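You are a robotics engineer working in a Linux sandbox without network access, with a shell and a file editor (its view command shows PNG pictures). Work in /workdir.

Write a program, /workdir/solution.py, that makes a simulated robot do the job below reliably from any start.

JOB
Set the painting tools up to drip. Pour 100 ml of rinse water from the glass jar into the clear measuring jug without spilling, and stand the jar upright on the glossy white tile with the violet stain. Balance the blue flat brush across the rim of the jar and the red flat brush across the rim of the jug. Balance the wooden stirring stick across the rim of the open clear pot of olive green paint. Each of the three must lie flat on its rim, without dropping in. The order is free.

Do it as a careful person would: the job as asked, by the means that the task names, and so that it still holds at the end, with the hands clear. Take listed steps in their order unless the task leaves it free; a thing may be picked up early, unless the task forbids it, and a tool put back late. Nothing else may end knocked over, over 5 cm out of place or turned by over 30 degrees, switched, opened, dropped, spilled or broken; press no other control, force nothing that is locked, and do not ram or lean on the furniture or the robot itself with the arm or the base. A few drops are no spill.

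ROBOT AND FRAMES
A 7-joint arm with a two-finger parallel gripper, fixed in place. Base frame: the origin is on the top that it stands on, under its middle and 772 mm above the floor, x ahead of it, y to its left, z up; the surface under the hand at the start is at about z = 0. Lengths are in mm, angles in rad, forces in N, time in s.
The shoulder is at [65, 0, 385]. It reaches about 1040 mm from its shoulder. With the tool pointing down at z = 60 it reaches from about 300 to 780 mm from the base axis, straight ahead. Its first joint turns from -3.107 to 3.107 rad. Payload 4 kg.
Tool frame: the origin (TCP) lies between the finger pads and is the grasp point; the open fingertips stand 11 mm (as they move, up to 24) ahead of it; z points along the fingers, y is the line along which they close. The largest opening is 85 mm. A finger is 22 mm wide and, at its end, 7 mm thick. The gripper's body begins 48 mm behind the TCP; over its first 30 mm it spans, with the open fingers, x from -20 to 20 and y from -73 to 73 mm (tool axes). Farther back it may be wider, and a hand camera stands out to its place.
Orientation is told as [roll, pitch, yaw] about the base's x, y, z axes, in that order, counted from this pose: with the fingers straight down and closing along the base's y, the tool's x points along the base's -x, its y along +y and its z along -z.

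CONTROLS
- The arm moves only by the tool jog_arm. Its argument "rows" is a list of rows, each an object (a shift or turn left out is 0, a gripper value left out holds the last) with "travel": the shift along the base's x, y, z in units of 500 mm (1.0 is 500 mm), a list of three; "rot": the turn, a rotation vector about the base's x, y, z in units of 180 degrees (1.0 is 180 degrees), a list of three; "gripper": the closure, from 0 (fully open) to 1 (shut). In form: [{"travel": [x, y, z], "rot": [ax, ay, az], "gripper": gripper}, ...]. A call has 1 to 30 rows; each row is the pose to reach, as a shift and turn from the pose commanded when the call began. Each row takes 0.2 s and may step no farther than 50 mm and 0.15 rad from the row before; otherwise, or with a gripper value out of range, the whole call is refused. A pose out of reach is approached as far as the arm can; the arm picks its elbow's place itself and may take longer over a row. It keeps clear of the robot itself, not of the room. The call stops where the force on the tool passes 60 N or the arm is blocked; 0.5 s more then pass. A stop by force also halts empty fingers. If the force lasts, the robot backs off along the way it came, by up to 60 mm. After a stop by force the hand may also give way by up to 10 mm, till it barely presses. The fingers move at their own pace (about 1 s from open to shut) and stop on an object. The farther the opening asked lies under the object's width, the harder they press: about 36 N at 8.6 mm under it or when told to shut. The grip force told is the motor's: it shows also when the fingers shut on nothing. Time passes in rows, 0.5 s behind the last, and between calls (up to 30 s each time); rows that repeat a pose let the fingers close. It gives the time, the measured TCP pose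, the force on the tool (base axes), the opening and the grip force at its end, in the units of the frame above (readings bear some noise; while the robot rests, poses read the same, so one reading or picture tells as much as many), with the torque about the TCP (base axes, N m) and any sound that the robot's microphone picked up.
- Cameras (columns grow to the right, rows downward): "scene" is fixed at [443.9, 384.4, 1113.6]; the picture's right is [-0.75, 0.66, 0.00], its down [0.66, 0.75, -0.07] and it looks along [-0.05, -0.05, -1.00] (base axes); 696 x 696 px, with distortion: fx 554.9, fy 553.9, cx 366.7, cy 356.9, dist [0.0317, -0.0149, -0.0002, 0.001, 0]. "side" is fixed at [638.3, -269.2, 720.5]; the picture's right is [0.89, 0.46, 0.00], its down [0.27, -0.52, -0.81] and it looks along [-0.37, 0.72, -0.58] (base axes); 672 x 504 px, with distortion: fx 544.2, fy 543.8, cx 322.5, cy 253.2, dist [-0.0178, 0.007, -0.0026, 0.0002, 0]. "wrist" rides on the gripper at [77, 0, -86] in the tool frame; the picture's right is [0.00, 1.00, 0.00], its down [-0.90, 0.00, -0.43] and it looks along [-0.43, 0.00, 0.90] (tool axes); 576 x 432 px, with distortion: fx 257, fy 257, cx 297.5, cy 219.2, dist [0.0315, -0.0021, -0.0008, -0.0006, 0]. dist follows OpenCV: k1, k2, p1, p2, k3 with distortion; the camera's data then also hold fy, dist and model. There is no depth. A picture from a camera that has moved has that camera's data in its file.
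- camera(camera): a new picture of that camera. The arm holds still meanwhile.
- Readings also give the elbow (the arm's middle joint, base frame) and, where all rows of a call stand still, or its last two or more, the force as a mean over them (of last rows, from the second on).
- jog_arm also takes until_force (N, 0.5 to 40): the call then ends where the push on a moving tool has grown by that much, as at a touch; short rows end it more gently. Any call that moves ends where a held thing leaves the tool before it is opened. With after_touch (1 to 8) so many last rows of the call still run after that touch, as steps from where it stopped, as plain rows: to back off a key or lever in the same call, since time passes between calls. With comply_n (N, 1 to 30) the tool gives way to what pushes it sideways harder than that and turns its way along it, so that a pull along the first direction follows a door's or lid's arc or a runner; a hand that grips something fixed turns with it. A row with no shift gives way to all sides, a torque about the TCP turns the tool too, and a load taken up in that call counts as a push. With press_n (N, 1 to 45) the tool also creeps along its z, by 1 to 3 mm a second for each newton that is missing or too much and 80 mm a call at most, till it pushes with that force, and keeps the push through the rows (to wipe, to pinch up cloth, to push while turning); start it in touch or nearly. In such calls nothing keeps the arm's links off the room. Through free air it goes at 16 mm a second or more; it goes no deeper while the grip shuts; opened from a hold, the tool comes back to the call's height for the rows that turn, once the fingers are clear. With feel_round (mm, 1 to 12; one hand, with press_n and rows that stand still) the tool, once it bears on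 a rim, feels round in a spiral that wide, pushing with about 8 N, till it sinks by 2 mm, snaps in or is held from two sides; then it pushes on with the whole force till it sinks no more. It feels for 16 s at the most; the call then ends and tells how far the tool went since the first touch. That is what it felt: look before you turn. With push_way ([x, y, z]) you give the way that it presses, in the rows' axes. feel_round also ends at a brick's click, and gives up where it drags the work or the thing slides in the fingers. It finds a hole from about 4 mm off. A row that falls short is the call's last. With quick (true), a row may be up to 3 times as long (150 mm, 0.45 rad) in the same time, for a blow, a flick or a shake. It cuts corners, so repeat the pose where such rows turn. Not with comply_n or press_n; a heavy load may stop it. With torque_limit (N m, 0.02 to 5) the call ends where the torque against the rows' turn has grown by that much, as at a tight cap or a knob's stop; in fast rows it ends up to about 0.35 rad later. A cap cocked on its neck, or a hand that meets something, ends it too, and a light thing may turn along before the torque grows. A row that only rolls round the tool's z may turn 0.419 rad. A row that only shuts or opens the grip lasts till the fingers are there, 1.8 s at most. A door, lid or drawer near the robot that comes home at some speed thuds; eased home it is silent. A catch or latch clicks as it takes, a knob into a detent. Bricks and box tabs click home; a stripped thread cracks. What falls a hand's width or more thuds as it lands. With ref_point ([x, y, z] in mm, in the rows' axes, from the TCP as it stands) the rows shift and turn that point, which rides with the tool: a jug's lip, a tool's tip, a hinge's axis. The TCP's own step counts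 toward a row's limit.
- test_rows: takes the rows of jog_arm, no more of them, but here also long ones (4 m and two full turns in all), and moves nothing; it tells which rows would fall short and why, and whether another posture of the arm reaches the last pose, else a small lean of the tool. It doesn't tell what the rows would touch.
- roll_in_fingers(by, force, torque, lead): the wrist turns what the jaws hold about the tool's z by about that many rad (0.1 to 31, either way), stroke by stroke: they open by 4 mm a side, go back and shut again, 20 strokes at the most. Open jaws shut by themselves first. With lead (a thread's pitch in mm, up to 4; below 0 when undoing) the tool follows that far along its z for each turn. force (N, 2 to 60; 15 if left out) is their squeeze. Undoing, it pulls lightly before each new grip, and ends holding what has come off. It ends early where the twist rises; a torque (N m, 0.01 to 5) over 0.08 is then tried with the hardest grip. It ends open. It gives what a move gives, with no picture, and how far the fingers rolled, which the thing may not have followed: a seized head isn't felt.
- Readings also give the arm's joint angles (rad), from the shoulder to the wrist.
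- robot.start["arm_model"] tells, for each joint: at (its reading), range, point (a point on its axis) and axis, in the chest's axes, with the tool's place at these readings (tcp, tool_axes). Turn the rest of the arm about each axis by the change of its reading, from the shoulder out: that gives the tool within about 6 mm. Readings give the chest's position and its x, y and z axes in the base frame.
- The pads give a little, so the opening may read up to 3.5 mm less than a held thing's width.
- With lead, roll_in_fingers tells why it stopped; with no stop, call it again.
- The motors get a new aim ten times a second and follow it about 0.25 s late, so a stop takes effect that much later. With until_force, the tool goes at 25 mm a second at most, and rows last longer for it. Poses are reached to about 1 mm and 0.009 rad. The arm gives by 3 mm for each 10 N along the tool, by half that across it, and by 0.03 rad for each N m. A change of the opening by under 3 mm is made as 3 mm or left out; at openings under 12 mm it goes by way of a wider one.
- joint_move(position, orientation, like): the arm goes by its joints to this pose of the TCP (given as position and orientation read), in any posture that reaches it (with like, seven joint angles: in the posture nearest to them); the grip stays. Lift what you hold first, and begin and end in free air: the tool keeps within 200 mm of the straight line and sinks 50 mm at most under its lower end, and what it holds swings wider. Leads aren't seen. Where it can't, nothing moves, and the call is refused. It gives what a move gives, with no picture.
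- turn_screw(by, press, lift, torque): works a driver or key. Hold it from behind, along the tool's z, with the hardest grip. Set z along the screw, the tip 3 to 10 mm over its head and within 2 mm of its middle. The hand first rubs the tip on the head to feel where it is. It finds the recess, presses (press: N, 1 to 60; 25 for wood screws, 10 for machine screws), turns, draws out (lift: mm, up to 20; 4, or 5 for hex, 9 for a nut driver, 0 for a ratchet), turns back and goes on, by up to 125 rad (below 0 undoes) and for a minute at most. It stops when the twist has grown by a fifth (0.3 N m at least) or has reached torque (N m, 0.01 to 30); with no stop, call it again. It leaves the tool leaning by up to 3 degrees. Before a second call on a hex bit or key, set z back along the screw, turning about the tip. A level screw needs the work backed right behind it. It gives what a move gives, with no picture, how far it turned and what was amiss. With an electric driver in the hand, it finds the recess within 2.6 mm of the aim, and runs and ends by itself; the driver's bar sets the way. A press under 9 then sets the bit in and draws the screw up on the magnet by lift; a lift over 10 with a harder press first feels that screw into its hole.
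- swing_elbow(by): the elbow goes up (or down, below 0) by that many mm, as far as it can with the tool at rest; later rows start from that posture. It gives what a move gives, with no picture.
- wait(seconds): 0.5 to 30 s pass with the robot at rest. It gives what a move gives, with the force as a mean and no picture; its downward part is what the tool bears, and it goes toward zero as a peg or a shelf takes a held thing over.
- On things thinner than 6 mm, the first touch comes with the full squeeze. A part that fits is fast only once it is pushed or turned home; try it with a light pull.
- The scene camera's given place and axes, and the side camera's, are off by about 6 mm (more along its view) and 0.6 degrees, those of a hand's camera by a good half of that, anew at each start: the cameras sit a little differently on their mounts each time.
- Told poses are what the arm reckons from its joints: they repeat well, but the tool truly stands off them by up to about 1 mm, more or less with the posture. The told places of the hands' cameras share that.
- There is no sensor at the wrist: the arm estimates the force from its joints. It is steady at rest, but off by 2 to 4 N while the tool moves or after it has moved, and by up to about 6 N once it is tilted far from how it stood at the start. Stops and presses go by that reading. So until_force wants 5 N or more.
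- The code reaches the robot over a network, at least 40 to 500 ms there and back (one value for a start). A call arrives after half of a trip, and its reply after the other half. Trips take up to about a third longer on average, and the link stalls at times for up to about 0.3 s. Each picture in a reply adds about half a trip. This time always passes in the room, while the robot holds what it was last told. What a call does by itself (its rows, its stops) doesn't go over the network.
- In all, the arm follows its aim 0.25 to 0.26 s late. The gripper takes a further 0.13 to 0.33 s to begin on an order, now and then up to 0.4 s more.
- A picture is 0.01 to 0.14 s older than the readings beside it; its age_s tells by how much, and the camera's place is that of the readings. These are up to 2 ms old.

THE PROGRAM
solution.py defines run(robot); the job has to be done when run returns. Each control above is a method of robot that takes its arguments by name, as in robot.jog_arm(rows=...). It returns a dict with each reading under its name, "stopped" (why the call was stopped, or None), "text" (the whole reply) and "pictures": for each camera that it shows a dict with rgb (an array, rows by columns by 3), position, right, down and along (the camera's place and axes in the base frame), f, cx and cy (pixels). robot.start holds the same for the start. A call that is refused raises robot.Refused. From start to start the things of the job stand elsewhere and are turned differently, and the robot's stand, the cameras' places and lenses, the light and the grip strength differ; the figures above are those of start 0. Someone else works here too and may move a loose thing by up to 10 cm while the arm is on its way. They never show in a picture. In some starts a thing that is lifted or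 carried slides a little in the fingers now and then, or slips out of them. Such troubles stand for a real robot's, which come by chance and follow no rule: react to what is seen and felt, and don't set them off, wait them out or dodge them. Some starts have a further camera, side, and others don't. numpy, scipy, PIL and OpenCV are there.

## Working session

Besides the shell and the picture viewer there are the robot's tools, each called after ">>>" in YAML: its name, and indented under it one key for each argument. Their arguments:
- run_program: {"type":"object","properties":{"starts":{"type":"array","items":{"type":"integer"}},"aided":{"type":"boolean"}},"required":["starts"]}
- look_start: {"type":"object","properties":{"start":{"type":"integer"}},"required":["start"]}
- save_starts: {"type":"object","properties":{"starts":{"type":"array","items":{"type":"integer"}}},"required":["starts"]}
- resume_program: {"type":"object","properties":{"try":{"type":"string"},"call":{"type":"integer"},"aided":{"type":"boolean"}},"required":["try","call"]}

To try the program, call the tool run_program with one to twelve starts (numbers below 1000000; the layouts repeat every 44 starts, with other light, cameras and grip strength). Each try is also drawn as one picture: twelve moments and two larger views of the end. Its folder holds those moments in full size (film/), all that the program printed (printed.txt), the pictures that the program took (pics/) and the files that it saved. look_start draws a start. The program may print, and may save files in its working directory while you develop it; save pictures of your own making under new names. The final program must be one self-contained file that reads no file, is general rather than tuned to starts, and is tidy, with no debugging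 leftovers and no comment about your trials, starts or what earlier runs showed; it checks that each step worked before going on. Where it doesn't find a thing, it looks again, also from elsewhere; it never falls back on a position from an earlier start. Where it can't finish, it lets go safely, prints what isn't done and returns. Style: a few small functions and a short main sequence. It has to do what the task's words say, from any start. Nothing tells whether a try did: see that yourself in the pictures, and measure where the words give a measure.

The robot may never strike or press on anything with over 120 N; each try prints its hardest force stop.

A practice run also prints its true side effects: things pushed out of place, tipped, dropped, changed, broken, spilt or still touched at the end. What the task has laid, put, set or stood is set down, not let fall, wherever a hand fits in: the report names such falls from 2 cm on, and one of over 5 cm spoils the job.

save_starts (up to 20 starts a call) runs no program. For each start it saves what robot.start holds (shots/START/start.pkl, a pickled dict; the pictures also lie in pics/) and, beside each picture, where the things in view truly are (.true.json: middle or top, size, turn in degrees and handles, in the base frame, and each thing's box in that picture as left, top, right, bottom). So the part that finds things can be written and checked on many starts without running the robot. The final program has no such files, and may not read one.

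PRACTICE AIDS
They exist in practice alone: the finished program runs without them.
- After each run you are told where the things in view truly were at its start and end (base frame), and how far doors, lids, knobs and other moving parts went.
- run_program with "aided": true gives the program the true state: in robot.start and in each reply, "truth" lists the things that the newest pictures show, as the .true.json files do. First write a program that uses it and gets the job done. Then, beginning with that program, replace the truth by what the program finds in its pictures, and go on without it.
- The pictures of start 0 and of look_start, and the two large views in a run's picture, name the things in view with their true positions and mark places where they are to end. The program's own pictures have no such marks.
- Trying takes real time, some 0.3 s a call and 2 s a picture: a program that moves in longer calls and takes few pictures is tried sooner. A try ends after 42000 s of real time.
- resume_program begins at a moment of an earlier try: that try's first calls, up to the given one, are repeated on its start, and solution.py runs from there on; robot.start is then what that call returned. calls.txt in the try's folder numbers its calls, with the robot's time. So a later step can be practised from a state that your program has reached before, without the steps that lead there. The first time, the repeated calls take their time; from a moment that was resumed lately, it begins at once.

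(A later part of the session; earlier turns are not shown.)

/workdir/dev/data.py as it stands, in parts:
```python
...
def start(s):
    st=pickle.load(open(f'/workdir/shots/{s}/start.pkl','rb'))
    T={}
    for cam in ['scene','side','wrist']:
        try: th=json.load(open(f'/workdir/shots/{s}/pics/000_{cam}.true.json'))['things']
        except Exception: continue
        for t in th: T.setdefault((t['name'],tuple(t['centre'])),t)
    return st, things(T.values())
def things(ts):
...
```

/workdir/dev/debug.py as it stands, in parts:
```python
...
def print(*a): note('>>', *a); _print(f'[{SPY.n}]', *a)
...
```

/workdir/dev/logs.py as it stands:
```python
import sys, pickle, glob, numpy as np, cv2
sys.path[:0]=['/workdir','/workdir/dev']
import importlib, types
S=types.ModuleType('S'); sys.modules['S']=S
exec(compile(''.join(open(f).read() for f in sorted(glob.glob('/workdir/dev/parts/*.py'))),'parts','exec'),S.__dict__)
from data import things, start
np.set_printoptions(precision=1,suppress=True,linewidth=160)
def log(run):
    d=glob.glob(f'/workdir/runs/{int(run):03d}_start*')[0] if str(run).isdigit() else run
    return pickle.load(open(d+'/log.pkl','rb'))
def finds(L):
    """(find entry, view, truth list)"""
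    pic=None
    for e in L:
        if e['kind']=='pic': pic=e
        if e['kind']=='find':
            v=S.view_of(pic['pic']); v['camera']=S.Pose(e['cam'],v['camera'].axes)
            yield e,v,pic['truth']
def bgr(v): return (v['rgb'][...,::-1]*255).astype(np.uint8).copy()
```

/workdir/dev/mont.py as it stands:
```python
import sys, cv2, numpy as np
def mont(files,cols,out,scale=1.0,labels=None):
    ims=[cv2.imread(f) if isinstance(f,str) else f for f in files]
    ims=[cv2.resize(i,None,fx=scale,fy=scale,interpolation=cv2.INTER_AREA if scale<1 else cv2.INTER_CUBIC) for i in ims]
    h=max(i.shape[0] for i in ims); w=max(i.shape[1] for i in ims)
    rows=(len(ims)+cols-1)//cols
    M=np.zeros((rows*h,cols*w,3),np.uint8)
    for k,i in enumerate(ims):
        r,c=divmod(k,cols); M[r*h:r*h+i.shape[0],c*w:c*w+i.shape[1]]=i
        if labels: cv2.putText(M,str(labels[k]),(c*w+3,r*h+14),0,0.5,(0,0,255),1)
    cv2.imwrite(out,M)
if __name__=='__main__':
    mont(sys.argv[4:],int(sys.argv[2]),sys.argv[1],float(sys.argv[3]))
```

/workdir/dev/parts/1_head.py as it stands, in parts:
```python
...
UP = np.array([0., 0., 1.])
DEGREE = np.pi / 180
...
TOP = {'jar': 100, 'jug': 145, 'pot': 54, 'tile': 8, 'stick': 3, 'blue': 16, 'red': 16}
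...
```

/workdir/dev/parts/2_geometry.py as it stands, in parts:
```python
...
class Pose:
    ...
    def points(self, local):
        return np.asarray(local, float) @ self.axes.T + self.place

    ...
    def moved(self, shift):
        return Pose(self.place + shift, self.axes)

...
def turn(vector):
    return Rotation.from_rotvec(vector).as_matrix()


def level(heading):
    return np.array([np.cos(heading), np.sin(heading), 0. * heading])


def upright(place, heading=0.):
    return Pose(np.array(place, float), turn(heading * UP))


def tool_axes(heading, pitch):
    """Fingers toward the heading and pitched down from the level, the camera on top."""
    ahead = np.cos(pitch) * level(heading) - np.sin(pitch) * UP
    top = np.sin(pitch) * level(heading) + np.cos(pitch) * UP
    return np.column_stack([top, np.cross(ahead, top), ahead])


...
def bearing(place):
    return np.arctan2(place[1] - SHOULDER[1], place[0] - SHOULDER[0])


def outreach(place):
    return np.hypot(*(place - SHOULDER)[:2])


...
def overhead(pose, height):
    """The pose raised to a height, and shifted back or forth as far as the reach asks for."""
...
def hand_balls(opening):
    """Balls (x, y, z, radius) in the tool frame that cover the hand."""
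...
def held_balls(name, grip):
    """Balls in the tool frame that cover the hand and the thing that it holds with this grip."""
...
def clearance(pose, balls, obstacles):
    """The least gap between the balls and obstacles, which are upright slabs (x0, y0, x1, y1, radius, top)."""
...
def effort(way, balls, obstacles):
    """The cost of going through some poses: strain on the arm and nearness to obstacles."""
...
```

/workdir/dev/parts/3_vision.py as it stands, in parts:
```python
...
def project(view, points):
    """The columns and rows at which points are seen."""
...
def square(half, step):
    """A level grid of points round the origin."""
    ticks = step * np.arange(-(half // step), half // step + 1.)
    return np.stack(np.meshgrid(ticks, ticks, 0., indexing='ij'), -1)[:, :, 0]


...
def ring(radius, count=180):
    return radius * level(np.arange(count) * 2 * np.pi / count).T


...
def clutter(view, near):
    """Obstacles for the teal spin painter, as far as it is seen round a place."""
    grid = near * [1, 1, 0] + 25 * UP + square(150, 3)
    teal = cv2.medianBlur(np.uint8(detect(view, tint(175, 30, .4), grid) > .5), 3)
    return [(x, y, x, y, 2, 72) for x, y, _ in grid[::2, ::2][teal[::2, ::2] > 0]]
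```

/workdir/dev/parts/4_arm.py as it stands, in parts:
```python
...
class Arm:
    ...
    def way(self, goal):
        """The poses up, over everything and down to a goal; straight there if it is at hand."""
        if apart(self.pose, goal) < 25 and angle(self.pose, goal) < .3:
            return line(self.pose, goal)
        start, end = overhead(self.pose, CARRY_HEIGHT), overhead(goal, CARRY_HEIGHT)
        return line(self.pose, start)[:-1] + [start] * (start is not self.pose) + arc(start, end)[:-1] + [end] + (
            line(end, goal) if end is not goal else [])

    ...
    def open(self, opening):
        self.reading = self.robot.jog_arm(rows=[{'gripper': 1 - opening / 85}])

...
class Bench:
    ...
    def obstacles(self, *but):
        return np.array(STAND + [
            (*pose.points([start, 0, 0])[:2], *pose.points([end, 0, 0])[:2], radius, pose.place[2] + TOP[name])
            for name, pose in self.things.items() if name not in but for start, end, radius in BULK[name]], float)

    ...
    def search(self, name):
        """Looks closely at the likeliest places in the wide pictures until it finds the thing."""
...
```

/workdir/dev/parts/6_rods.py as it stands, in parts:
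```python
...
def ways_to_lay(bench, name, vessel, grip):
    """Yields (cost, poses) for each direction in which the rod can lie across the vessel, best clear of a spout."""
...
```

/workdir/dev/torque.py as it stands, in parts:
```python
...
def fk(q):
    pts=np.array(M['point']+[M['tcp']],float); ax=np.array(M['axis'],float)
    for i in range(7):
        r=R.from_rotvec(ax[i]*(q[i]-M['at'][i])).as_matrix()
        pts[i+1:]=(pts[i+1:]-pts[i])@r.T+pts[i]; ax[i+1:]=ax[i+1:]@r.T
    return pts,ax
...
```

```bash
cd /workdir/runs; for s in 22 36; do echo "== $s"; grep -n -A28 "poured" 015_start$s/trace.txt | cut -c1-190 | head -34; done; cat ../dev/calls.py
```

```text
== 22
24:>> poured 96 ml
25-[98 177s] find tile 0.52 share 0.6  [814.6 642.    0. ] h24 off 1
26-   [103] jog_arm stopped stopped in row 9: the arm was blocked; the co [784.8, 615.9, 93.9] [-0.5, 1.4, -3.5]
27->> stand_jar: stopped in row 9: the arm was blocked; the commanded pose is now the measured one
28-   [106] swing_elbow stopped None [650.4, 504.1, 248.5] [0.0, 2.0, -1.9]
29-[112 199s] find tile 0.42 share 0.6  [814.6 642.    0. ] h24 off 0
30-   [117] jog_arm stopped stopped in row 9: the arm was blocked; the co [784.6, 615.1, 87.9] [0.1, 1.4, -2.8]
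31->> stand_jar: stopped in row 9: the arm was blocked; the commanded pose is now the measured one
32-   [120] swing_elbow stopped None [649.9, 504.3, 248.7] [0.1, 1.9, -1.3]
33-[126 222s] find tile 0.47 share 0.6  [814.6 642.    0. ] h24 off 0
34-[131 232s] enter tile -> [789.1 622.9  79.2] az40 pitch35 roll0 q[ 1.   1.7  1.4  0.6  1.2 -0.5 -2.6]
35-   [133] jog_arm stopped stopped in row 14: the force on the tool chan [788.4, 623.9, 79.7] [0.7, 1.4, 0.9]
36-[133 238s] lower touch True at 14.5 over goal, F [0.7, 1.4, 0.9]
37-   [138] swing_elbow stopped None [649.4, 504.1, 248.3] [0.3, 2.4, 1.1]
38-[143 253s] find jar 0.48 share 0.6  [790.3 623.8   8. ] h40 off 3
39-[145 254s] find tile 0.26 share 0.6  [814.6 642.    0. ] h24 off 0
40-[151 264s] find blue 0.81 share 1  [499.6 621.    0. ] h-132 off 1
41-[154 268s] enter blue -> [498.1 625.1  22.1] az41 pitch34 roll10 q[ 1.4  1.2  0.5  1.6 -0.2 -0.4 -0.3]
42-[157 270s] find blue 0.55 share 0.5  [500.6 620.    0. ] h-131 off 1
43-   [159] jog_arm stopped stopped in row 8: the force on the tool chang [498.4, 625.4, 26.2] [-0.7, 2.9, 2.4]
44-[159 275s] lower touch True at 18.1 over goal, F [-0.7, 2.9, 2.4]
45-[161 278s] close blue gap 15.7 grip [-2.5 -3.9 27.2] az173 pitch34 roll10 q[ 1.4  1.4  0.5  1.5 -0.2 -0.5 -0.3]
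46-[167 283s] find jar 0.47 share 0.6  [792.3 624.8   8. ] h40 off 2
47-[170 287s] enter jar -> [799.8 637.8 135.2] az38 pitch34 roll10 q[ 0.7  1.4  0.1  0.4 -0.   0.4  0.1]
48-[173 289s] find jar 0.15 share 0.5 NONE [791.3 673.8   8. ] h40 off 49
49-[179 295s] find jar 0.44 share 0.6  [793.3 624.8   8. ] h40 off 1
50-[182 299s] enter jar -> [800.8 637.8 135.2] az38 pitch34 roll10 q[ 0.7  1.4  0.1  0.4 -0.   0.4  0.1]
51-[185 303s] find jar 0.15 share 0.5 NONE [791.3 673.8   8. ] h40 off 49
52-[187 308s] lower touch False at 0.0 over goal, F [-0.1, 1.6, 3.5]
== 36
30:>> poured 98 ml
31-[110 229s] find tile 0.62 share 0.6  [703.  754.5   0. ] h82 off 2
32-   [115] jog_arm stopped stopped in row 9: the arm was blocked; the co [674.2, 724.3, 85.1] [-0.7, -1.3, -0.9]
33->> stand_jar: stopped in row 9: the arm was blocked; the commanded pose is now the measured one
34-   [118] swing_elbow stopped None [563.4, 591.1, 250.1] [0.1, -1.1, -1.1]
35-[124 252s] find tile 0.61 share 0.6  [702.  754.5   0. ] h82 off 1
36-   [129] jog_arm stopped stopped in row 9: the arm was blocked; the co [673.4, 724.0, 84.4] [0.8, 0.3, -0.5]
37->> stand_jar: stopped in row 9: the arm was blocked; the commanded pose is now the measured one
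38-   [132] swing_elbow stopped None [561.9, 591.0, 246.8] [-1.1, -0.7, 0.2]
39-[138 278s] find tile 0.62 share 0.6  [702.  754.5   0. ] h82 off 0
40-   [143] jog_arm stopped stopped in row 9: the arm was blocked; the co [672.8, 724.0, 84.5] [-0.6, -1.5, 0.1]
41->> stand_jar: stopped in row 9: the arm was blocked; the commanded pose is now the measured one
42-   [146] swing_elbow stopped None [562.7, 592.3, 248.2] [-0.8, -2.2, -1.4]
43-   [152] jog_arm stopped stopped in row 11: the force on the tool chan [490.6, 354.2, 73.4] [-0.2, 0.1, -0.1]
44-[152 309s] lower touch True at 15.4 over goal, F [-0.2, 0.1, -0.1]
45-[161 327s] find blue 0.82 share 1  [463.  655.5   0. ] h-132 off 1
46-[164 331s] enter blue -> [456.  647.7  25.5] az48 pitch75 roll0 q[ 1.1  1.2  0.1  0.8  0.   0.9 -0.2]
47-[167 333s] find blue 0.82 share 0.5  [461.  653.5   0. ] h-132 off 3
48-   [169] jog_arm stopped stopped in row 9: the force on the tool chang [455.9, 648.0, 25.7] [-1.0, -1.4, 1.8]
49-[169 339s] lower touch True at 14.2 over goal, F [-1.0, -1.4, 1.8]
50-[171 341s] close blue gap 14.1 grip [10.3 -0.3 26.7] az180 pitch75 roll0 q[ 1.1  1.3  0.1  0.8  0.   0.8 -0.2]
51-[177 351s] find jar 0.64 share 0.6  [490.8 362.5  -0.2] h85 off 5
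52-[180 354s] enter jar -> [491.7 363.9 126.5] az45 pitch75 roll0 q[ 0.7  0.7 -0.   1.7 -0.   0.5  0.1]
53-[183 357s] find jar 0.23 share 0.5 NONE [490.8 361.5  -0.2] h85 off 1
54-[189 362s] find jar 0.64 share 0.6  [489.8 362.5  -0.2] h85 off 1
55-[192 366s] enter jar -> [490.7 363.9 126.5] az45 pitch75 roll0 q[ 0.7  0.7 -0.   1.7 -0.   0.5  0.1]
56-[195 368s] find jar 0.23 share 0.5 NONE [491.8 361.5  -0.2] h85 off 2
57-[197 373s] lower touch False at 0.0 over goal, F [-1.5, -0.8, 1.7]
58-[205 382s] find blue 0.79 share 1.0  [498.2 370.   99.8] h-135 off 1
import sys; sys.path.insert(0,'/workdir/dev')
from logs import *
r,s,a,b=map(int,sys.argv[1:5])
for e in log(f'/workdir/runs/{r:03d}_start{s}'):
    if e['kind'] in('jog_arm','joint_move') and a<=e['n']<=b:
        r=e['r']; rows=e['kw'].get('rows',[{}])
        print(e['n'],e['kind'][:3],len(rows),'d',np.array(rows[-1].get('travel',[0,0,0]))*500,'rot',np.array(rows[-1].get('rot',[0,0,0]))*180,'at',r['position'],np.degrees(r['orientation']).round(0),'F',r['contact_force'],'q',np.array(r['joint angles']).round(1),'el',np.array(r['elbow']).round(0),str(r['stopped'])[:40] if r['stopped'] else '', 'OOR' if 'out of reach' in r['text'] else '')
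```

```bash
cd /workdir/dev; python calls.py 15 22 99 104 | cut -c1-230;  python calls.py 15 22 127 137 | cut -c1-230; echo; python calls.py 15 36 111 116 | cut -c1-230; echo;  python calls.py 15 13 98 110 | cut -c1-230
```

```text
100 jog 5 d [-20.4 -13.9  -0.8] rot [ 19.4 -22.9   0. ] at [650.0, 504.6, 250.1] [  -0.   55. -140.] F [0.2, 1.5, -1.3] q [ 0.9  0.9  0.4  1.6  0.6 -0.3 -0.8] el [257. 255. 655.]  
103 jog 9 d [ 139.2  118.4 -130. ] rot [0. 0. 0.] at [784.8, 615.9, 93.9] [   1.   53. -139.] F [-0.5, 1.4, -3.5] q [ 1.   1.7  1.4  0.6  1.2 -0.5 -2.5] el [310. 335. 336.] stopped in row 9: the arm was blocked; t 
128 jog 5 d [-20.5 -14.8  -0.8] rot [ 19.4 -22.9   0. ] at [649.4, 504.4, 249.0] [   0.   55. -139.] F [0.7, 2.0, -1.2] q [ 0.8  0.8  0.2  1.6  0.4 -0.3 -0.5] el [281. 227. 662.]  
131 jog 9 d [ 139.2  118.4 -130. ] rot [0. 0. 0.] at [784.8, 617.1, 94.3] [   1.   54. -139.] F [0.8, 1.3, -1.4] q [ 1.   1.7  1.4  0.6  1.2 -0.5 -2.6] el [310. 335. 335.]  
132 jog 7 d [  0.   0. -32.] rot [0. 0. 0.] at [788.4, 623.3, 87.5] [   0.   55. -140.] F [0.1, 1.2, -0.3] q [ 0.9  1.7  1.4  0.5  1.2 -0.5 -2.6] el [316. 329. 328.]  
133 jog 22 d [  0.   0. -22.] rot [0. 0. 0.] at [788.4, 623.9, 79.7] [  -0.   55. -140.] F [0.7, 1.4, 0.9] q [ 0.9  1.7  1.4  0.5  1.2 -0.5 -2.6] el [318. 327. 323.] stopped in row 14: the force on the tool 
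134 jog 1 d [0 0 0] rot [0 0 0] at [788.8, 622.8, 78.8] [   0.   55. -140.] F [0.5, 3.0, 0.7] q [ 0.9  1.7  1.4  0.5  1.2 -0.5 -2.6] el [318. 327. 323.]  
135 jog 6 d [-18.7 -15.9  77.3] rot [0. 0. 0.] at [769.0, 607.2, 156.4] [  -0.   55. -140.] F [-0.7, 1.2, 0.8] q [ 1.1  1.6  1.4  0.8  1.1 -0.6 -2.3] el [276. 361. 382.]  
136 jog 1 d [0 0 0] rot [0 0 0] at [769.1, 607.2, 156.1] [   0.   55. -140.] F [-0.8, 1.0, 0.9] q [ 1.1  1.6  1.4  0.8  1.1 -0.6 -2.3] el [276. 361. 382.]  
137 jog 7 d [-119.8 -103.5   92.2] rot [ 0.  -0.1  0.1] at [649.8, 504.0, 248.5] [  -0.   55. -140.] F [0.6, 1.6, 2.3] q [ 1.4  1.3  1.4  1.6  0.9 -1.  -1.9] el [152. 401. 475.]  

112 jog 5 d [-15.7 -17.5   0.2] rot [ 22.8 -19.5   0. ] at [563.8, 591.0, 248.8] [   0.   55. -131.] F [-0.5, -0.5, -2.4] q [ 0.4  1.1 -1.   1.5 -0.9 -0.6  1.5] el [410. 125. 582.]  
115 jog 9 d [ 118.9  139.5 -130. ] rot [0. 0. 0.] at [674.2, 724.3, 85.1] [  -1.   53. -131.] F [-0.7, -1.3, -0.9] q [ 0.7  1.7 -1.3  0.5 -1.2 -0.5  2.5] el [393. 254. 339.] stopped in row 9: the arm was blocked; t 

99 jog 6 d [ 50.1 180.3  -0.1] rot [-21.7  20.8   7.1] at [565.1, 596.4, 251.5] [  -0.   25. -130.] F [-0.2, -2.9, -3.3] q [ 0.6  1.2 -1.1  0.9 -2.  -1.1  2.7] el [393. 195. 554.]  
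103 jog 5 d [-3.8 -3.7  0.1] rot [ 22.9 -19.3   0. ] at [559.8, 592.5, 250.7] [  -0.   55. -130.] F [-1.2, -4.6, -2.2] q [ 0.4  1.  -0.8  1.6 -0.9 -0.5  1.4] el [392. 138. 603.]  
106 jog 9 d [ 104.9  124.4 -130. ] rot [0. 0. 0.] at [665.4, 716.3, 119.4] [   0.   55. -130.] F [0.7, -1.9, -3.1] q [ 0.6  1.6 -1.3  0.7 -1.  -0.5  2.3] el [413. 228. 360.]  
107 jog 7 d [  0.   0. -32.] rot [0. 0. 0.] at [664.2, 717.6, 89.2] [   0.   55. -130.] F [1.5, -3.8, -3.2] q [ 0.6  1.7 -1.3  0.6 -1.  -0.5  2.2] el [408. 234. 343.]  
108 jog 22 d [  0.   0. -22.] rot [0. 0. 0.] at [665.7, 717.7, 79.8] [   0.   55. -130.] F [-0.1, -1.3, -1.8] q [ 0.6  1.7 -1.3  0.6 -1.  -0.5  2.2] el [406. 235. 337.] stopped in row 17: the force on the tool 
109 jog 1 d [0 0 0] rot [0 0 0] at [665.7, 717.7, 79.7] [  -0.   55. -131.] F [0.6, -4.3, -0.9] q [ 0.6  1.7 -1.3  0.6 -1.  -0.5  2.3] el [405. 236. 338.]  
110 jog 6 d [-15.9 -18.8  77.1] rot [0. 0. 0.] at [648.8, 699.2, 155.7] [  -0.   55. -131.] F [-0.9, -4.2, 0.1] q [ 0.5  1.6 -1.3  0.9 -1.  -0.6  2.1] el [429. 203. 395.]  
```

```bash
cd /workdir/runs; echo "== 1"; grep -B14 -A32 "held thing left" 015_start1/trace.txt | cut -c1-170 | grep -v "jog_arm stopped stopped in row .*force" | head -44; echo "== 35"; grep -B8 -A30 "missed the red" 015_start35/trace.txt | cut -c1-170 | grep -v "jog_arm stopped stopped in row .*force"
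```

```text
== 1
[191 399s] lower touch True at 14.2 over goal, F [-0.3, 1.6, 1.0]
[193 402s] close stick gap 18.0 grip [ 0.4  0.5 23.7] az-8 pitch90 roll0 q[ 0.6  1.1 -0.   1.4  0.1  0.7  1.6]
[199 412s] find pot 0.91 share 0.6  [321.4 593.5   0. ] h60 off 0
[202 415s] enter pot -> [320.8 593.6  77.7] az112 pitch90 roll0 q[ 1.1  1.1 -0.2  1.   0.2  1.1  0.9]
[205 417s] find pot 0.35 share 0.5  [322.4 593.5   0. ] h60 off 1
[207 422s] lower touch False at 0.0 over goal, F [-0.2, 0.1, 1.2]
[215 434s] find stick 0.59 share 1.0  [321.4 593.5  54. ] h120 off 0
[217 436s] find pot 0.54 share 0.6  [321.4 593.5   0. ] h60 off 0
[223 450s] find red 0.80 share 1  [357.4 235.5   0. ] h43 off 1
[226 471s] enter red -> [367.4 256.6  23.6] az-115 pitch46 roll-20 q[ 0.7  1.1 -0.3  1.2  0.4  1.6  2.7]
[229 474s] find red 0.69 share 0.5  [356.4 234.5   0. ] h43 off 1
[231 478s] lower touch True at 20.9 over goal, F [-2.3, -0.5, 1.8]
[233 481s] close red gap 11.2 grip [22.   9.2 31.5] az-158 pitch46 roll-20 q[ 0.7  1.3 -0.2  1.2  0.4  1.5  2.7]
   [234] jog_arm stopped stopped in row 2: the held thing left the too [367.7, 256.3, 55.5] [-0.5, -1.6, -0.7]
>> balance: stopped in row 2: the held thing left the tool; the commanded pose is now the measured one
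[242 508s] find red 0.81 share 1  [358.4 234.5   0. ] h43 off 1
[245 529s] enter red -> [368.4 255.6  23.6] az-115 pitch46 roll-20 q[ 0.7  1.1 -0.3  1.2  0.4  1.6  2.7]
[248 531s] find red 0.70 share 0.5  [358.4 233.5   0. ] h43 off 1
[250 536s] lower touch True at 21.0 over goal, F [-1.1, 0.1, 0.6]
   [252] jog_arm stopped stopped in row 1: the held thing left the too [368.6, 258.2, 36.8] [-1.5, 0.1, 0.8]
>> balance: the fingers have missed the red
[260 565s] find red 0.82 share 1  [360.4 234.5   0. ] h44 off 2
[263 584s] enter red -> [370.  255.7  23.6] az-114 pitch46 roll-20 q[ 0.7  1.2 -0.3  1.2  0.4  1.6  2.7]
[266 587s] find red 0.71 share 0.5  [360.4 234.5   0. ] h44 off 0
[268 592s] lower touch True at 20.9 over goal, F [0.2, 0.1, 1.9]
[270 595s] close red gap 12.4 grip [21.8  8.8 31.5] az-159 pitch46 roll-20 q[ 0.7  1.3 -0.2  1.2  0.4  1.5  2.7]
   REFUSED joint_move it found no way there; nothing moved
[278 613s] find jug 0.51 share 0.6  [559.4 790.5   0. ] h-94 off 3
[281 620s] enter jug -> [549.3 774.4 176.5] az51 pitch46 roll-20 q[ 1.1  1.2  0.1  0.6  0.1  0.6 -0.7]
[284 623s] find jug 0.33 share 0.5  [561.4 790.5   0. ] h-94 off 2
[286 630s] lower touch False at 0.0 over goal, F [-0.4, 1.6, 1.7]
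[294 642s] find red 0.83 share 1.0  [560.7 794.  145. ] h-148 off 3
[296 644s] find jug 0.44 share 0.6  [561.4 791.5   0. ] h-93 off 2
   REFUSED joint_move it found no way there; nothing moved
   REFUSED joint_move it found no way there; nothing moved
[304 657s] find jar 0.37 share 0.6  [ 96.4 288.5   8. ] h-37 off 4
[306 659s] find tile 0.22 share 0.6  [ 95.4 287.5   0. ] h40 off 1
[311 662s] find blue 0.85 share 1.0  [ 82.8 286.4 108. ] h15 off 0
[313 664s] find jar 0.40 share 0.6  [ 91.4 287.5   8. ] h-37 off 5
[318 678s] find stick 0.60 share 1.0  [321.4 593.5  54. ] h120 off 0
[320 680s] find pot 0.54 share 0.6  [321.4 593.5   0. ] h60 off 0
[325 686s] find red 0.84 share 1.0  [561.7 795.  145. ] h-148 off 1
[327 688s] find jug 0.45 share 0.6  [561.4 791.5   0. ] h-93 off 0
>> done
== 35
[196 325s] lower touch False at 0.0 over goal, F [0.0, -0.4, 0.0]
[204 332s] find stick 0.42 share 1.0  [ 309.9 -666.9   54. ] h90 off 1
[206 334s] find pot 0.51 share 0.6  [ 308.9 -666.9    0. ] h-61 off 1
[212 347s] find red 0.78 share 1  [  12.9 -419.9    0. ] h-91 off 0
[215 366s] enter red -> [  20.9 -441.8   23.6] az110 pitch46 roll-20 q[-1.6  1.2 -0.3  1.   0.4  1.7  2.7]
[218 369s] find red 0.60 share 0.5  [  10.9 -417.9    0. ] h-92 off 3
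[220 373s] lower touch True at 21.0 over goal, F [-3.3, 3.2, 1.0]
>> balance: the fingers have missed the red
[230 399s] find red 0.80 share 1  [  10.9 -419.9    0. ] h-91 off 2
[233 418s] enter red -> [  18.9 -441.8   23.6] az110 pitch46 roll-20 q[-1.6  1.2 -0.3  1.   0.4  1.7  2.7]
[236 420s] find red 0.60 share 0.5  [   9.9 -419.9    0. ] h-92 off 1
[238 424s] lower touch True at 20.9 over goal, F [-2.6, 2.7, 0.9]
[240 426s] close red gap 12.0 grip [22.2  8.9 31.5] az-158 pitch46 roll-20 q[-1.6  1.4 -0.3  0.9  0.5  1.6  2.7]
   REFUSED joint_move it found no way there; nothing moved
   [244] joint_move stopped the held thing left the tool; the commanded p [28.7, -424.5, 310.1] [-1.3, 0.7, -0.1]
>> balance: the held thing left the tool; the commanded pose is now the measured one
[251 453s] find red 0.82 share 1  [  46.9 -423.9    0. ] h-91 off 36
[254 459s] enter red -> [  46.2 -449.    23.9] az89 pitch42 roll0 q[-1.4  1.4  0.8  0.8 -0.6  2.  -2.8]
[257 462s] find red 0.60 share 0.5  [  45.9 -423.9    0. ] h-91 off 1
[259 466s] lower touch True at 14.2 over goal, F [-1.3, 3.2, 1.0]
[261 469s] close red gap 12.8 grip [24.8 -0.  25.1] az-180 pitch42 roll-0 q[-1.4  1.6  0.8  0.7 -0.6  1.9 -2.9]
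[267 484s] find jug 0.48 share 0.6  [ 238.9 -928.9    0. ] h-4 off 2
[270 488s] enter jug -> [ 233.8 -909.8  170.1] az-75 pitch42 roll-0 q[-1.4  1.2 -0.1  0.6 -0.   0.5  0.1]
[273 490s] find jug 0.21 share 0.5  [ 188.9 -980.9    0. ] h98 off 72
[279 496s] find jug 0.47 share 0.6  [ 238.9 -928.9    0. ] h-4 off 0
[282 501s] enter jug -> [ 233.8 -909.8  170.1] az-75 pitch42 roll-0 q[-1.4  1.2 -0.1  0.6 -0.   0.5  0.2]
[285 503s] find jug 0.22 share 0.5  [ 188.9 -980.9    0. ] h98 off 72
[287 509s] lower touch False at 0.0 over goal, F [-0.9, -1.6, -0.2]
[295 516s] find red 0.87 share 1.0  [ 240.2 -934.7  145. ] h105 off 1
[297 518s] find jug 0.46 share 0.6  [ 239.9 -928.9    0. ] h-4 off 1
[302 531s] find jar 0.34 share 0.6  [ 224.9 -176.9    8. ] h-152 off 5
[304 533s] find tile 0.30 share 0.6  [ 225.9 -176.9    0. ] h-80 off 0
[309 551s] find blue 0.81 share 1.0  [ 238.9 -176.9  108. ] h180 off 1
[311 553s] find jar 0.43 share 0.6  [ 228.9 -175.9    8. ] h-152 off 4
[316 564s] find stick 0.43 share 1.0  [ 309.9 -666.9   54. ] h90 off 0
[318 566s] find pot 0.51 share 0.6  [ 308.9 -666.9    0. ] h-61 off 0
```

```bash
cd /workdir/dev; cat > t_red3.py <<'E'
from logs import *
from S import *
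class B(Bench):
    def __init__(s): pass
for s in (1,20,35):
    st,T=start(s); b=B(); b.things={k:upright([*p_,0],y) for k,(p_,y) in T.items()}
    L=log(f'/workdir/runs/015_start{s}')
    e,v,_=[x for x in finds(L) if x[0]['name']=='red' and x[0]['share']==1 and x[0]['reach']==130][0]
    b.things['red']=upright(*e['got']); C=clutter(v,b.things['red'].place)
    b.things['jug']=upright(*[x for x in finds(L) if x[0]['name']=='jug'][0][0]['got'])
    b.things['jar']=b.things['tile'].moved(8*UP); b.things['blue']=b.things['tile'].moved(108*UP); b.things['stick']=b.things['pot'].moved(54*UP)
    O=np.vstack([b.obstacles('red'),C]); print('start',s,'jug r %.0f'%outreach(b.things['jug'].place))
    for pitch,heading,lean,along in product((60,55,50,46,42,35),(0,np.pi),(0,10,-10),(0,15,30)):
        axes=turn(lean*DEGREE*level(0.))@tool_axes(heading,pitch*DEGREE); grip=Pose(along*level(0.)-axes@[-11,0,23.5],axes)
        g=b.things['red']@grip; way=[overhead(g,g.place[2]+95),g.moved(30*UP),g]; way=[overhead(way[0],250)]+way
        c=effort(way,hand_balls(30),O)
        if c==np.inf: continue
        lay=[]
        for short in (0,10,20):
            j=b.things['jug']; b.things['jug']=j.moved(-short*level(bearing(j.place)))
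            lay.append(min(c+effort([overhead(w[0],250)]+w,held_balls('red',grip),b.obstacles('red','jug')) for c,w in ways_to_lay(b,'red','jug',grip))); b.things['jug']=j
        if min(lay)<np.inf: print(' ',pitch,'dir',int(heading>0),'lean',lean,'along',along,'take %.1f'%c,'gap %.0f'%clearance(g,hand_balls(30),O),'lay',np.array(lay))
E
python t_red3.py
```

```text
start 1 jug r 937
  55 dir 1 lean -10 along 15 take 3.1 gap 6 lay [inf inf 0.9]
  55 dir 1 lean -10 along 30 take 3.3 gap 6 lay [inf 0.9 0.5]
  50 dir 1 lean -10 along 0 take 3.5 gap 5 lay [inf 1.  0.7]
  50 dir 1 lean -10 along 15 take 3.8 gap 4 lay [0.9 0.5 0.1]
  50 dir 1 lean -10 along 30 take 4.0 gap 4 lay [0.3 0.  0. ]
  46 dir 1 lean -10 along 0 take 4.8 gap 1 lay [0.7 0.4 0. ]
  46 dir 1 lean -10 along 15 take 5.0 gap 1 lay [0.2 0.  0. ]
  46 dir 1 lean -10 along 30 take 5.1 gap 1 lay [0. 0. 0.]
  42 dir 1 lean -10 along 0 take 15.3 gap -2 lay [0.1 0.  0. ]
  42 dir 1 lean -10 along 15 take 16.8 gap -2 lay [0. 0. 0.]
  42 dir 1 lean -10 along 30 take 20.3 gap -3 lay [0. 0. 0.]
start 20 jug r 930
  55 dir 1 lean -10 along 15 take 3.4 gap 5 lay [inf inf 1.8]
  55 dir 1 lean -10 along 30 take 3.6 gap 5 lay [1.9 1.7 1.3]
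  50 dir 1 lean -10 along 0 take 3.8 gap 4 lay [inf 1.8 1.4]
  50 dir 1 lean -10 along 15 take 3.9 gap 4 lay [1.6 1.3 0.9]
  50 dir 1 lean -10 along 30 take 4.1 gap 4 lay [1.1 0.9 0.6]
  46 dir 1 lean -10 along 0 take 5.0 gap 1 lay [1.5 1.1 0.9]
  46 dir 1 lean -10 along 15 take 5.1 gap 0 lay [1.  0.9 0.5]
  46 dir 1 lean -10 along 30 take 5.3 gap 0 lay [0.8 0.5 0.1]
start 35 jug r 946
  55 dir 1 lean -10 along 30 take 3.8 gap 5 lay [inf inf 0.9]
  50 dir 1 lean -10 along 0 take 4.0 gap 4 lay [inf inf 0.9]
  50 dir 1 lean -10 along 15 take 4.3 gap 4 lay [inf 0.8 0.5]
  50 dir 1 lean -10 along 30 take 4.7 gap 4 lay [0.7 0.3 0. ]
  46 dir 1 lean -10 along 0 take 5.4 gap 1 lay [1.  0.7 0.3]
  46 dir 1 lean -10 along 15 take 5.3 gap 0 lay [0.5 0.1 0. ]
  46 dir 1 lean -10 along 30 take 5.7 gap 0 lay [0. 0. 0.]
  42 dir 1 lean -10 along 0 take 19.6 gap -3 lay [0.4 0.  0. ]
  42 dir 1 lean -10 along 15 take 20.5 gap -3 lay [0. 0. 0.]
```

```bash
cd /workdir/runs; for s in 13 36 10; do echo "== $s"; grep -n "stick\|>>\|short" 015_start$s/trace.txt | cut -c1-150 | sed -n 2,16p; done; echo; for d in 015_start*; do echo $d $(grep "find stick" $d/trace.txt | awk '{print $5}' | head -12 | tr '\n' ' '); done
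```

```text
== 13
26:>> poured 102 ml
49:[178 294s] find stick 0.67 share 1  [358.6 482.2  -0. ] h-33 off 2
50:[181 297s] enter stick -> [358.6 482.2  23.5] az-33 pitch90 roll0 q[ 1.   0.9  0.   1.4 -0.   0.8 -1.6]
51:[184 300s] find stick 0.53 share 0.5  [292.6 516.2  -0. ] h-33 off 74
52:[190 306s] find stick 0.65 share 1  [293.6 515.2  -0. ] h-33 off 73
53:[193 309s] enter stick -> [293.6 515.2  23.5] az-33 pitch90 roll0 q[ 1.1  0.9  0.   1.4 -0.   0.8 -1.7]
54:[196 311s] find stick 0.62 share 0.5  [293.6 516.2  -0. ] h-33 off 1
57:[200 318s] close stick gap 18.0 grip [ 0.1  0.2 23.1] az-6 pitch90 roll0 q[ 1.2  1.1  0.   1.4 -0.   0.7 -1.7]
62:[222 348s] find stick 0.32 share 1.0 NONE [552.6 491.2  54. ] h15 off 2
63:[227 352s] find stick 0.33 share 1.0 NONE [552.6 490.2  54. ] h15 off 1
64:[232 362s] find stick 0.20 share 1.0 NONE [531.6 504.2  54. ] h15 off 26
65:[247 386s] find stick 0.25 share 1.0 NONE [502.6 489.2  -0. ] h35 off 48
66:[252 397s] find stick 0.21 share 1.0 NONE [599.6 465.2  -0. ] h15 off 57
67:[257 407s] find stick 0.31 share 1.0 NONE [ 417.6 1027.2   -0. ] h101 off 28
68:[262 410s] find stick 0.31 share 1.0 NONE [ 417.6 1027.2   -0. ] h101 off 28
== 36
30:>> poured 98 ml
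33:>> stand_jar: stopped in row 9: the arm was blocked; the commanded pose is now the measured one
37:>> stand_jar: stopped in row 9: the arm was blocked; the commanded pose is now the measured one
41:>> stand_jar: stopped in row 9: the arm was blocked; the commanded pose is now the measured one
60:[213 397s] find stick 0.68 share 1  [268.  564.5   0. ] h-45 off 1
61:[216 401s] enter stick -> [268.  564.5  23.5] az135 pitch90 roll0 q[ 1.2  1.   0.   1.2 -0.1  0.9  1.2]
62:[219 404s] find stick 0.64 share 0.5  [269.  564.5   0. ] h-45 off 1
65:[223 413s] close stick gap 17.9 grip [ 0.2  0.6 23.4] az-180 pitch90 roll0 q[ 1.2  1.1  0.   1.2 -0.   0.8  1.2]
70:[245 446s] find stick 0.51 share 1.0  [380.  482.5  54. ] h-45 off 1
86:[299 546s] find stick 0.36 share 1.0 NONE [380.  482.5  54. ] h-45 off 0
87:[304 558s] find stick 0.53 share 1.0  [381.  481.5  54. ] h-45 off 1
89:[319 591s] find stick 0.28 share 1.0 NONE [364.  495.5   0. ] h-44 off 44
90:[324 603s] find stick 0.36 share 1.0 NONE [394.  491.5   0. ] h-45 off 26
91:[329 615s] find stick 0.32 share 1.0 NONE [324.  685.5   0. ] h45 off 23
92:[334 620s] find stick 0.33 share 1.0 NONE [339.  720.5   0. ] h45 off 28
== 10
14:[59 134s] find stick 0.64 share 1.0  [265.  511.8   0. ] h45 off 15
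31:>> poured 100 ml
57:[201 334s] find stick 0.61 share 1  [265.  510.8   0. ] h45 off 1
58:[204 337s] enter stick -> [265.  510.8  23.5] az45 pitch90 roll0 q[ 1.2  0.9 -0.   1.5  0.   0.8 -0.4]
59:[207 341s] find stick 0.55 share 0.5  [263.  509.8   0. ] h45 off 2
62:[211 349s] close stick gap 17.9 grip [ 0.5 -0.3 23.9] az-0 pitch90 roll0 q[ 1.2  1.1 -0.   1.5  0.   0.6 -0.4]
68:[238 384s] find stick 0.35 share 1.0 NONE [402.  475.8  54. ] h0 off 2
69:[243 394s] find stick 0.19 share 1.0 NONE [384.  493.8  54. ] h11 off 27
70:[248 411s] find stick 0.40 share 1.0 NONE [403.  474.8  54. ] h0 off 1
71:[262 431s] find stick 0.28 share 1.0 NONE [385.  476.8   0. ] h0 off 33
72:[267 444s] find stick 0.21 share 1.0 NONE [377.  467.8   0. ] h-16 off 39
73:[272 455s] find stick 0.29 share 1.0 NONE [365.  634.8   0. ] h46 off 14
74:[277 467s] find stick 0.26 share 1.0 NONE [369.  629.8   0. ] h37 off 8
75:[282 478s] find stick 0.28 share 1.0 NONE [428.  796.8   0. ] h45 off 17
76:[287 483s] find stick 0.27 share 1.0 NONE [446.  836.8   0. ] h45 off 59

015_start0
015_start1 0.67 0.65 0.59 0.59 0.60
015_start10 0.40 0.64 0.61 0.55 0.35 0.19 0.40 0.28 0.21 0.29 0.26 0.28
015_start13 0.48 0.67 0.53 0.65 0.62 0.32 0.33 0.20 0.25 0.21 0.31 0.31
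015_start18 0.68 0.67 0.64 0.48 0.44
015_start20 0.67 0.50 0.45 0.42 0.65 0.64 0.61
015_start22 0.70 0.68 0.64 0.54 0.64
015_start23 0.67 0.65 0.60 0.70 0.70
015_start35 0.68 0.63 0.57 0.42 0.43
015_start36 0.69 0.68 0.64 0.51 0.36 0.53 0.28 0.36 0.32 0.33 0.32 0.28
015_start42 0.69 0.67 0.61 0.62 0.67
015_start43 0.73 0.74 0.24 0.68 0.70 0.67 0.67
```

```bash
cd /workdir/dev; cat showfinds.py; cat > /tmp/sf.py <<'E'
import sys; sys.path.insert(0,'/workdir/dev')
from logs import *
from S import *
ims=[]
for s in (13,10,36,35,18,20,23):
    L=log(f'/workdir/runs/015_start{s}'); k=0
    for e,v,t in finds(L):
        if e['name']=='stick' and e['near'][0][2]>30 and k<(3 if s in(13,10) else 2 if s==36 else 1):
            k+=1; p=upright(*e['near']); g=p.place+3*UP+square(100,.8)
            im=cv2.remap(bgr(v),project(v,g),None,cv2.INTER_LINEAR)
            cv2.putText(im,f'{s} {e["score"]:.2f}',(3,14),0,.5,(0,0,255),1); ims.append(im)
ims+= [ims[0]*0]*(-len(ims)%4)
cv2.imwrite('/workdir/view/sf.png',np.vstack([np.hstack(ims[i:i+4]) for i in range(0,len(ims),4)]))
E
python /tmp/sf.py
```

```text
import sys; sys.path.insert(0,'/workdir/dev')
from logs import *
from mont import mont
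# showfinds.py name run:start[:max] ...
ims=[]; labs=[]
for a in sys.argv[2:]:
    r,s,*m=a.split(':'); k=0
    for e,v,t in finds(log(f'/workdir/runs/{int(r):03d}_start{s}')):
        if e['name'] not in sys.argv[1].split(','): continue
        k+=1
        if m and not (int(m[0].split('-')[0])<=k<=int(m[0].split('-')[-1])): continue
        im=bgr(v); p=S.project(v,e['near'][0]+S.TOP[e['name']]*S.UP); cv2.circle(im,tuple(p.astype(int)),3,(0,0,255),-1)
        if e['got']: p=S.project(v,e['got'][0]+S.TOP[e['name']]*S.UP); cv2.circle(im,tuple(p.astype(int)),2,(0,255,0),-1)
        ims.append(im); labs.append(f"{s} {e['name']} {e['score']:.2f}")
mont(ims,4,'/workdir/view/m.png',.7,labs)
```

View /workdir/view/sf.png

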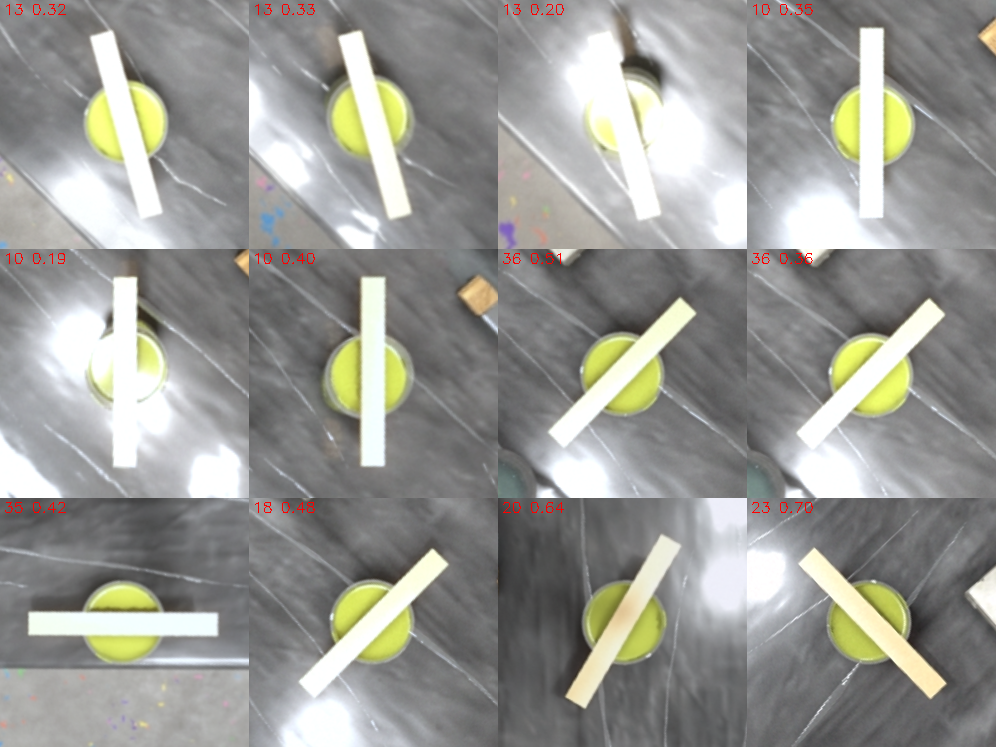

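```bash
cd /workdir/dev; grep -B3 -A2 "out of reach" ../runs/015_start10/trace.txt | cut -c1-170 | head -16; python calls.py 15 10 288 303 | cut -c1-200; cat > summ2.py <<'E'
import sys,glob,re,collections
r=int(sys.argv[1]); D=collections.defaultdict(list)
for d in sorted(glob.glob(f'/workdir/runs/{r:03d}_start*')):
    s=d.split('start')[1]; ev=[]; w=[]; pours=0
    for l in open(d+'/trace.txt'):
        m=re.search(r'\[(\d+) \d+s\] find (\w+) ([\d.-]+) share ([\d.]+) (NONE)? *\[.*off (\d+)',l)
        if m and m[2]!='stain':
            if not m[5] and int(m[6])>12 and float(m[4])<1: ev.append(f'{m[1]}:{m[2]} {m[3]} off{m[6]}')
            elif m[5] : ev.append(f'{m[1]}:{m[2]} {m[3]} X')
        m=re.search(r'gauge water ([\d.]+)',l)
        if m: w.append(m[1])
        if 'has_slid True' in l: ev.append('SLID')
    print(s,'water',*w,'|',', '.join(ev)[:int(sys.argv[2]) if len(sys.argv)>2 else 260])
E
python summ2.py 15
```

```text
   REFUSED joint_move it found no way there; nothing moved
   REFUSED joint_move it found no way there; nothing moved
   [294] jog_arm stopped None [-118.1, -69.1, 251.6] [-0.1, 0.9, -1.3]
>> balance: a pose is out of reach
   [297] jog_arm stopped None [-117.3, -70.7, 260.2] [-0.8, 0.0, -1.6]
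   [298] jog_arm stopped None [-116.8, -72.8, 271.8] [-0.1, -1.4, -2.9]
>> balance: a pose is out of reach
   [301] jog_arm stopped None [-116.6, -74.3, 280.3] [0.9, -0.7, -2.9]
   [302] jog_arm stopped None [-116.0, -75.2, 289.4] [0.9, -0.5, -1.5]
>> balance: a pose is out of reach
   [305] jog_arm stopped None [-115.6, -77.4, 298.6] [0.1, -0.8, -0.7]
[311 545s] find red 0.75 share 1  [385.  650.8   0. ] h-137 off 0
288 jog 2 d [ 0.  0. 80.] rot [0. 0. 0.] at [332.7, 571.1, 310.1] [  -0.   50. -116.] F [-1.6, -1.1, -2.3] q [ 1.1  0.5 -0.   2.   0.  -0.2 -0. ] el [152. 178. 755.]  
290 joi 1 d [0 0 0] rot [0 0 0] at [195.6, 480.9, 385.2] [  -0.   10. -106.] F [-1.3, 0.6, -0.9] q [ 1.3  0.4 -0.   1.5  0.   1.1 -0. ] el [107. 137. 780.]  
293 jog 30 d [ 212.6 -638.   -67.5] rot [  7.1  -3.9 -13.3] at [408.3, -156.6, 317.3] [   1.   18. -119.] F [0.2, -0.3, -2.4] q [-0.4  0.3  0.3  1.9 -0.5  1.1  2. ] el [169. -57. 787.]  
294 jog 30 d [-533.9  106.5  -67.5] rot [  7.1  -3.9 -13.3] at [-118.1, -69.1, 251.6] [  -0.   26. -132.] F [-0.1, 0.9, -1.3] q [-3.1  0.4 -0.6  2.2  0.3  1.1  3.1] el [-97.  -6. 775.]  OOR
296 jog 1 d [0 0 0] rot [0 0 0] at [-118.1, -69.3, 251.6] [  -0.   26. -132.] F [-0.1, 0.7, -1.3] q [-3.1  0.4 -0.6  2.2  0.3  1.1  3.1] el [-97.  -6. 775.]  
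297 jog 2 d [ 0.   0.  58.4] rot [0. 0. 0.] at [-117.3, -70.7, 260.2] [  -1.   26. -133.] F [-0.8, 0.0, -1.6] q [-3.   0.4 -0.6  2.2  0.3  1.2  3.1] el [-89.  -7. 778.]  OOR
298 jog 2 d [ 0.   0.  49.8] rot [0. 0. 0.] at [-116.8, -72.8, 271.8] [  -1.   27. -133.] F [-0.1, -1.4, -2.9] q [-3.   0.4 -0.6  2.1  0.3  1.2  3.1] el [-81.  -7. 781.]  OOR
300 jog 1 d [0 0 0] rot [0 0 0] at [-116.8, -72.5, 271.6] [  -1.   27. -133.] F [0.0, -1.4, -2.7] q [-3.   0.4 -0.6  2.1  0.3  1.2  3.1] el [-82.  -7. 781.]  
301 jog 1 d [ 0.   0.  38.2] rot [0. 0. 0.] at [-116.6, -74.3, 280.3] [  -2.   26. -133.] F [0.9, -0.7, -2.9] q [-3.   0.3 -0.6  2.1  0.3  1.2  3.1] el [-73.  -6. 784.]  OOR
302 jog 1 d [ 0.   0.  29.7] rot [0. 0. 0.] at [-116.0, -75.2, 289.4] [  -2.   27. -134.] F [0.9, -0.5, -1.5] q [-3.   0.3 -0.6  2.1  0.3  1.3  3.1] el [-66.  -6. 786.]  OOR
0 water 219.9 120.5 | 
1 water 216.9 117.9 | 153:jar 0.18 X, 165:jar 0.17 X
10 water 220.3 120.5 | 41:pot 0.25 X, 51:stick 0.40 X, 143:blue 0.31 off59, 171:jar 0.18 X, 183:jar 0.18 X, 217:pot 0.06 X, 238:stick 0.35 X, 243:stick 0.19 X, 248:stick 0.40 X, 262:stick 0.28 X, 267:stick 0.21 X, 272:stick 0.29 X, 277:stick 0.26 X, 282:stick 0.28 X, 287:stick 0.27 
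13 water 215.8 114.3 | 148:jar 0.19 X, 160:jar 0.19 X, 184:stick 0.53 off74, 222:stick 0.32 X, 227:stick 0.33 X, 232:stick 0.20 X, 247:stick 0.25 X, 252:stick 0.21 X, 257:stick 0.31 X, 262:stick 0.31 X, 267:stick 0.20 X, 272:stick 0.20 X, 277:stick 0.29 X, 282:stick 0.28 X, 289:stic
18 water 219.0 124.6 116.5 | 160:jar 0.25 off55, 172:jar 0.24 X
20 water 217.2 120.1 | 145:jar 0.22 X, 157:jar 0.16 X, 181:stick 0.45 off51
22 water 220.0 124.0 | 173:jar 0.15 X, 185:jar 0.15 X, 282:jar 0.29 X, 287:jar 0.27 X
23 water 217.7 117.0 | 122:blue 0.44 off59, 150:jar 0.18 X, 162:jar 0.18 X
35 water 217.7 121.4 | 142:jar 0.20 X, 154:jar 0.20 X, 273:jug 0.21 off72, 285:jug 0.22 off72
36 water 219.0 126.5 121.4 | 183:jar 0.23 X, 195:jar 0.23 X, 299:stick 0.36 X, 306:pot 0.15 X, 319:stick 0.28 X, 324:stick 0.36 X, 329:stick 0.32 X, 334:stick 0.33 X, 339:stick 0.32 X, 344:stick 0.28 X, 349:stick 0.32 X, 354:stick 0.24 X
42 water 218.6 121.0 | 143:jar 0.22 X, 155:jar 0.23 X
43 water 219.0 119.8 | 142:jar 0.21 X, 154:jar 0.21 X, 178:stick 0.24 off122, 212:pot 0.15 X
```

```bash
cd /workdir/dev; cat > t_bear.py <<'E'
from logs import *
from S import *
from torque import fk
for d in sorted(glob.glob(f'/workdir/runs/{int(sys.argv[1]):03d}_start*')):
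    B=[];G=[]
    for e in log(d):
        if e['kind'] in('jog_arm','joint_move','swing_elbow'):
            p,_=fk(e['r']['joint angles']); p=p+[0,0,385]; B.append(np.degrees(bearing(p[5])))
            pts=np.vstack([np.linspace(p[1],p[3],12),np.linspace(p[3],p[5],10),np.linspace(p[5],p[7],8)])
            G.append(np.hypot(*(pts[:,:2]-[-52,167]).T).min())
    print(d[-12:],'wrist bearing %.0f..%.0f'%(min(B),max(B)),'pole dist %.0f'%min(G))
E
python t_bear.py 15; cat > /tmp/sf.py <<'E'
import sys; sys.path.insert(0,'/workdir/dev')
from logs import *
from S import *
from mont import mont
ims=[];labs=[]
for s,name in ((1,'jar'),(18,'jar'),(22,'jar'),(42,'jar'),(35,'jug'),(10,'pot'),(43,'pot'),(13,'jug'),(20,'jug')):
    L=log(f'/workdir/runs/015_start{s}')
    c=[(e,v) for e,v,t in finds(L) if e['name']==name and e['share']==.5]
    e,v=c[-1] if name!='pot' else c[0]
    im=bgr(v); p=upright(*e['near']); cv2.polylines(im,[np.int32(project(v,p.points(ring(dict(jar=37,jug=57,pot=33)[name])+TOP[name]*UP)))],True,(0,0,255),1)
    ims.append(im); labs.append(f'{s} {name} {e["score"]:.2f}')
mont(ims,3,'/workdir/view/m.png',.75,labs)
E
python /tmp/sf.py
```

```text
s/015_start0 wrist bearing 13..90 pole dist 127
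s/015_start1 wrist bearing 26..115 pole dist 55
/015_start10 wrist bearing -148..106 pole dist 67
/015_start13 wrist bearing -7..106 pole dist 69
/015_start18 wrist bearing 1..93 pole dist 111
/015_start20 wrist bearing -34..81 pole dist 90
/015_start22 wrist bearing 10..65 pole dist 145
/015_start23 wrist bearing -132..-8 pole dist 173
/015_start35 wrist bearing -97..6 pole dist 170
/015_start36 wrist bearing -2..95 pole dist 91
/015_start42 wrist bearing 17..81 pole dist 154
/015_start43 wrist bearing -46..32 pole dist 199
```

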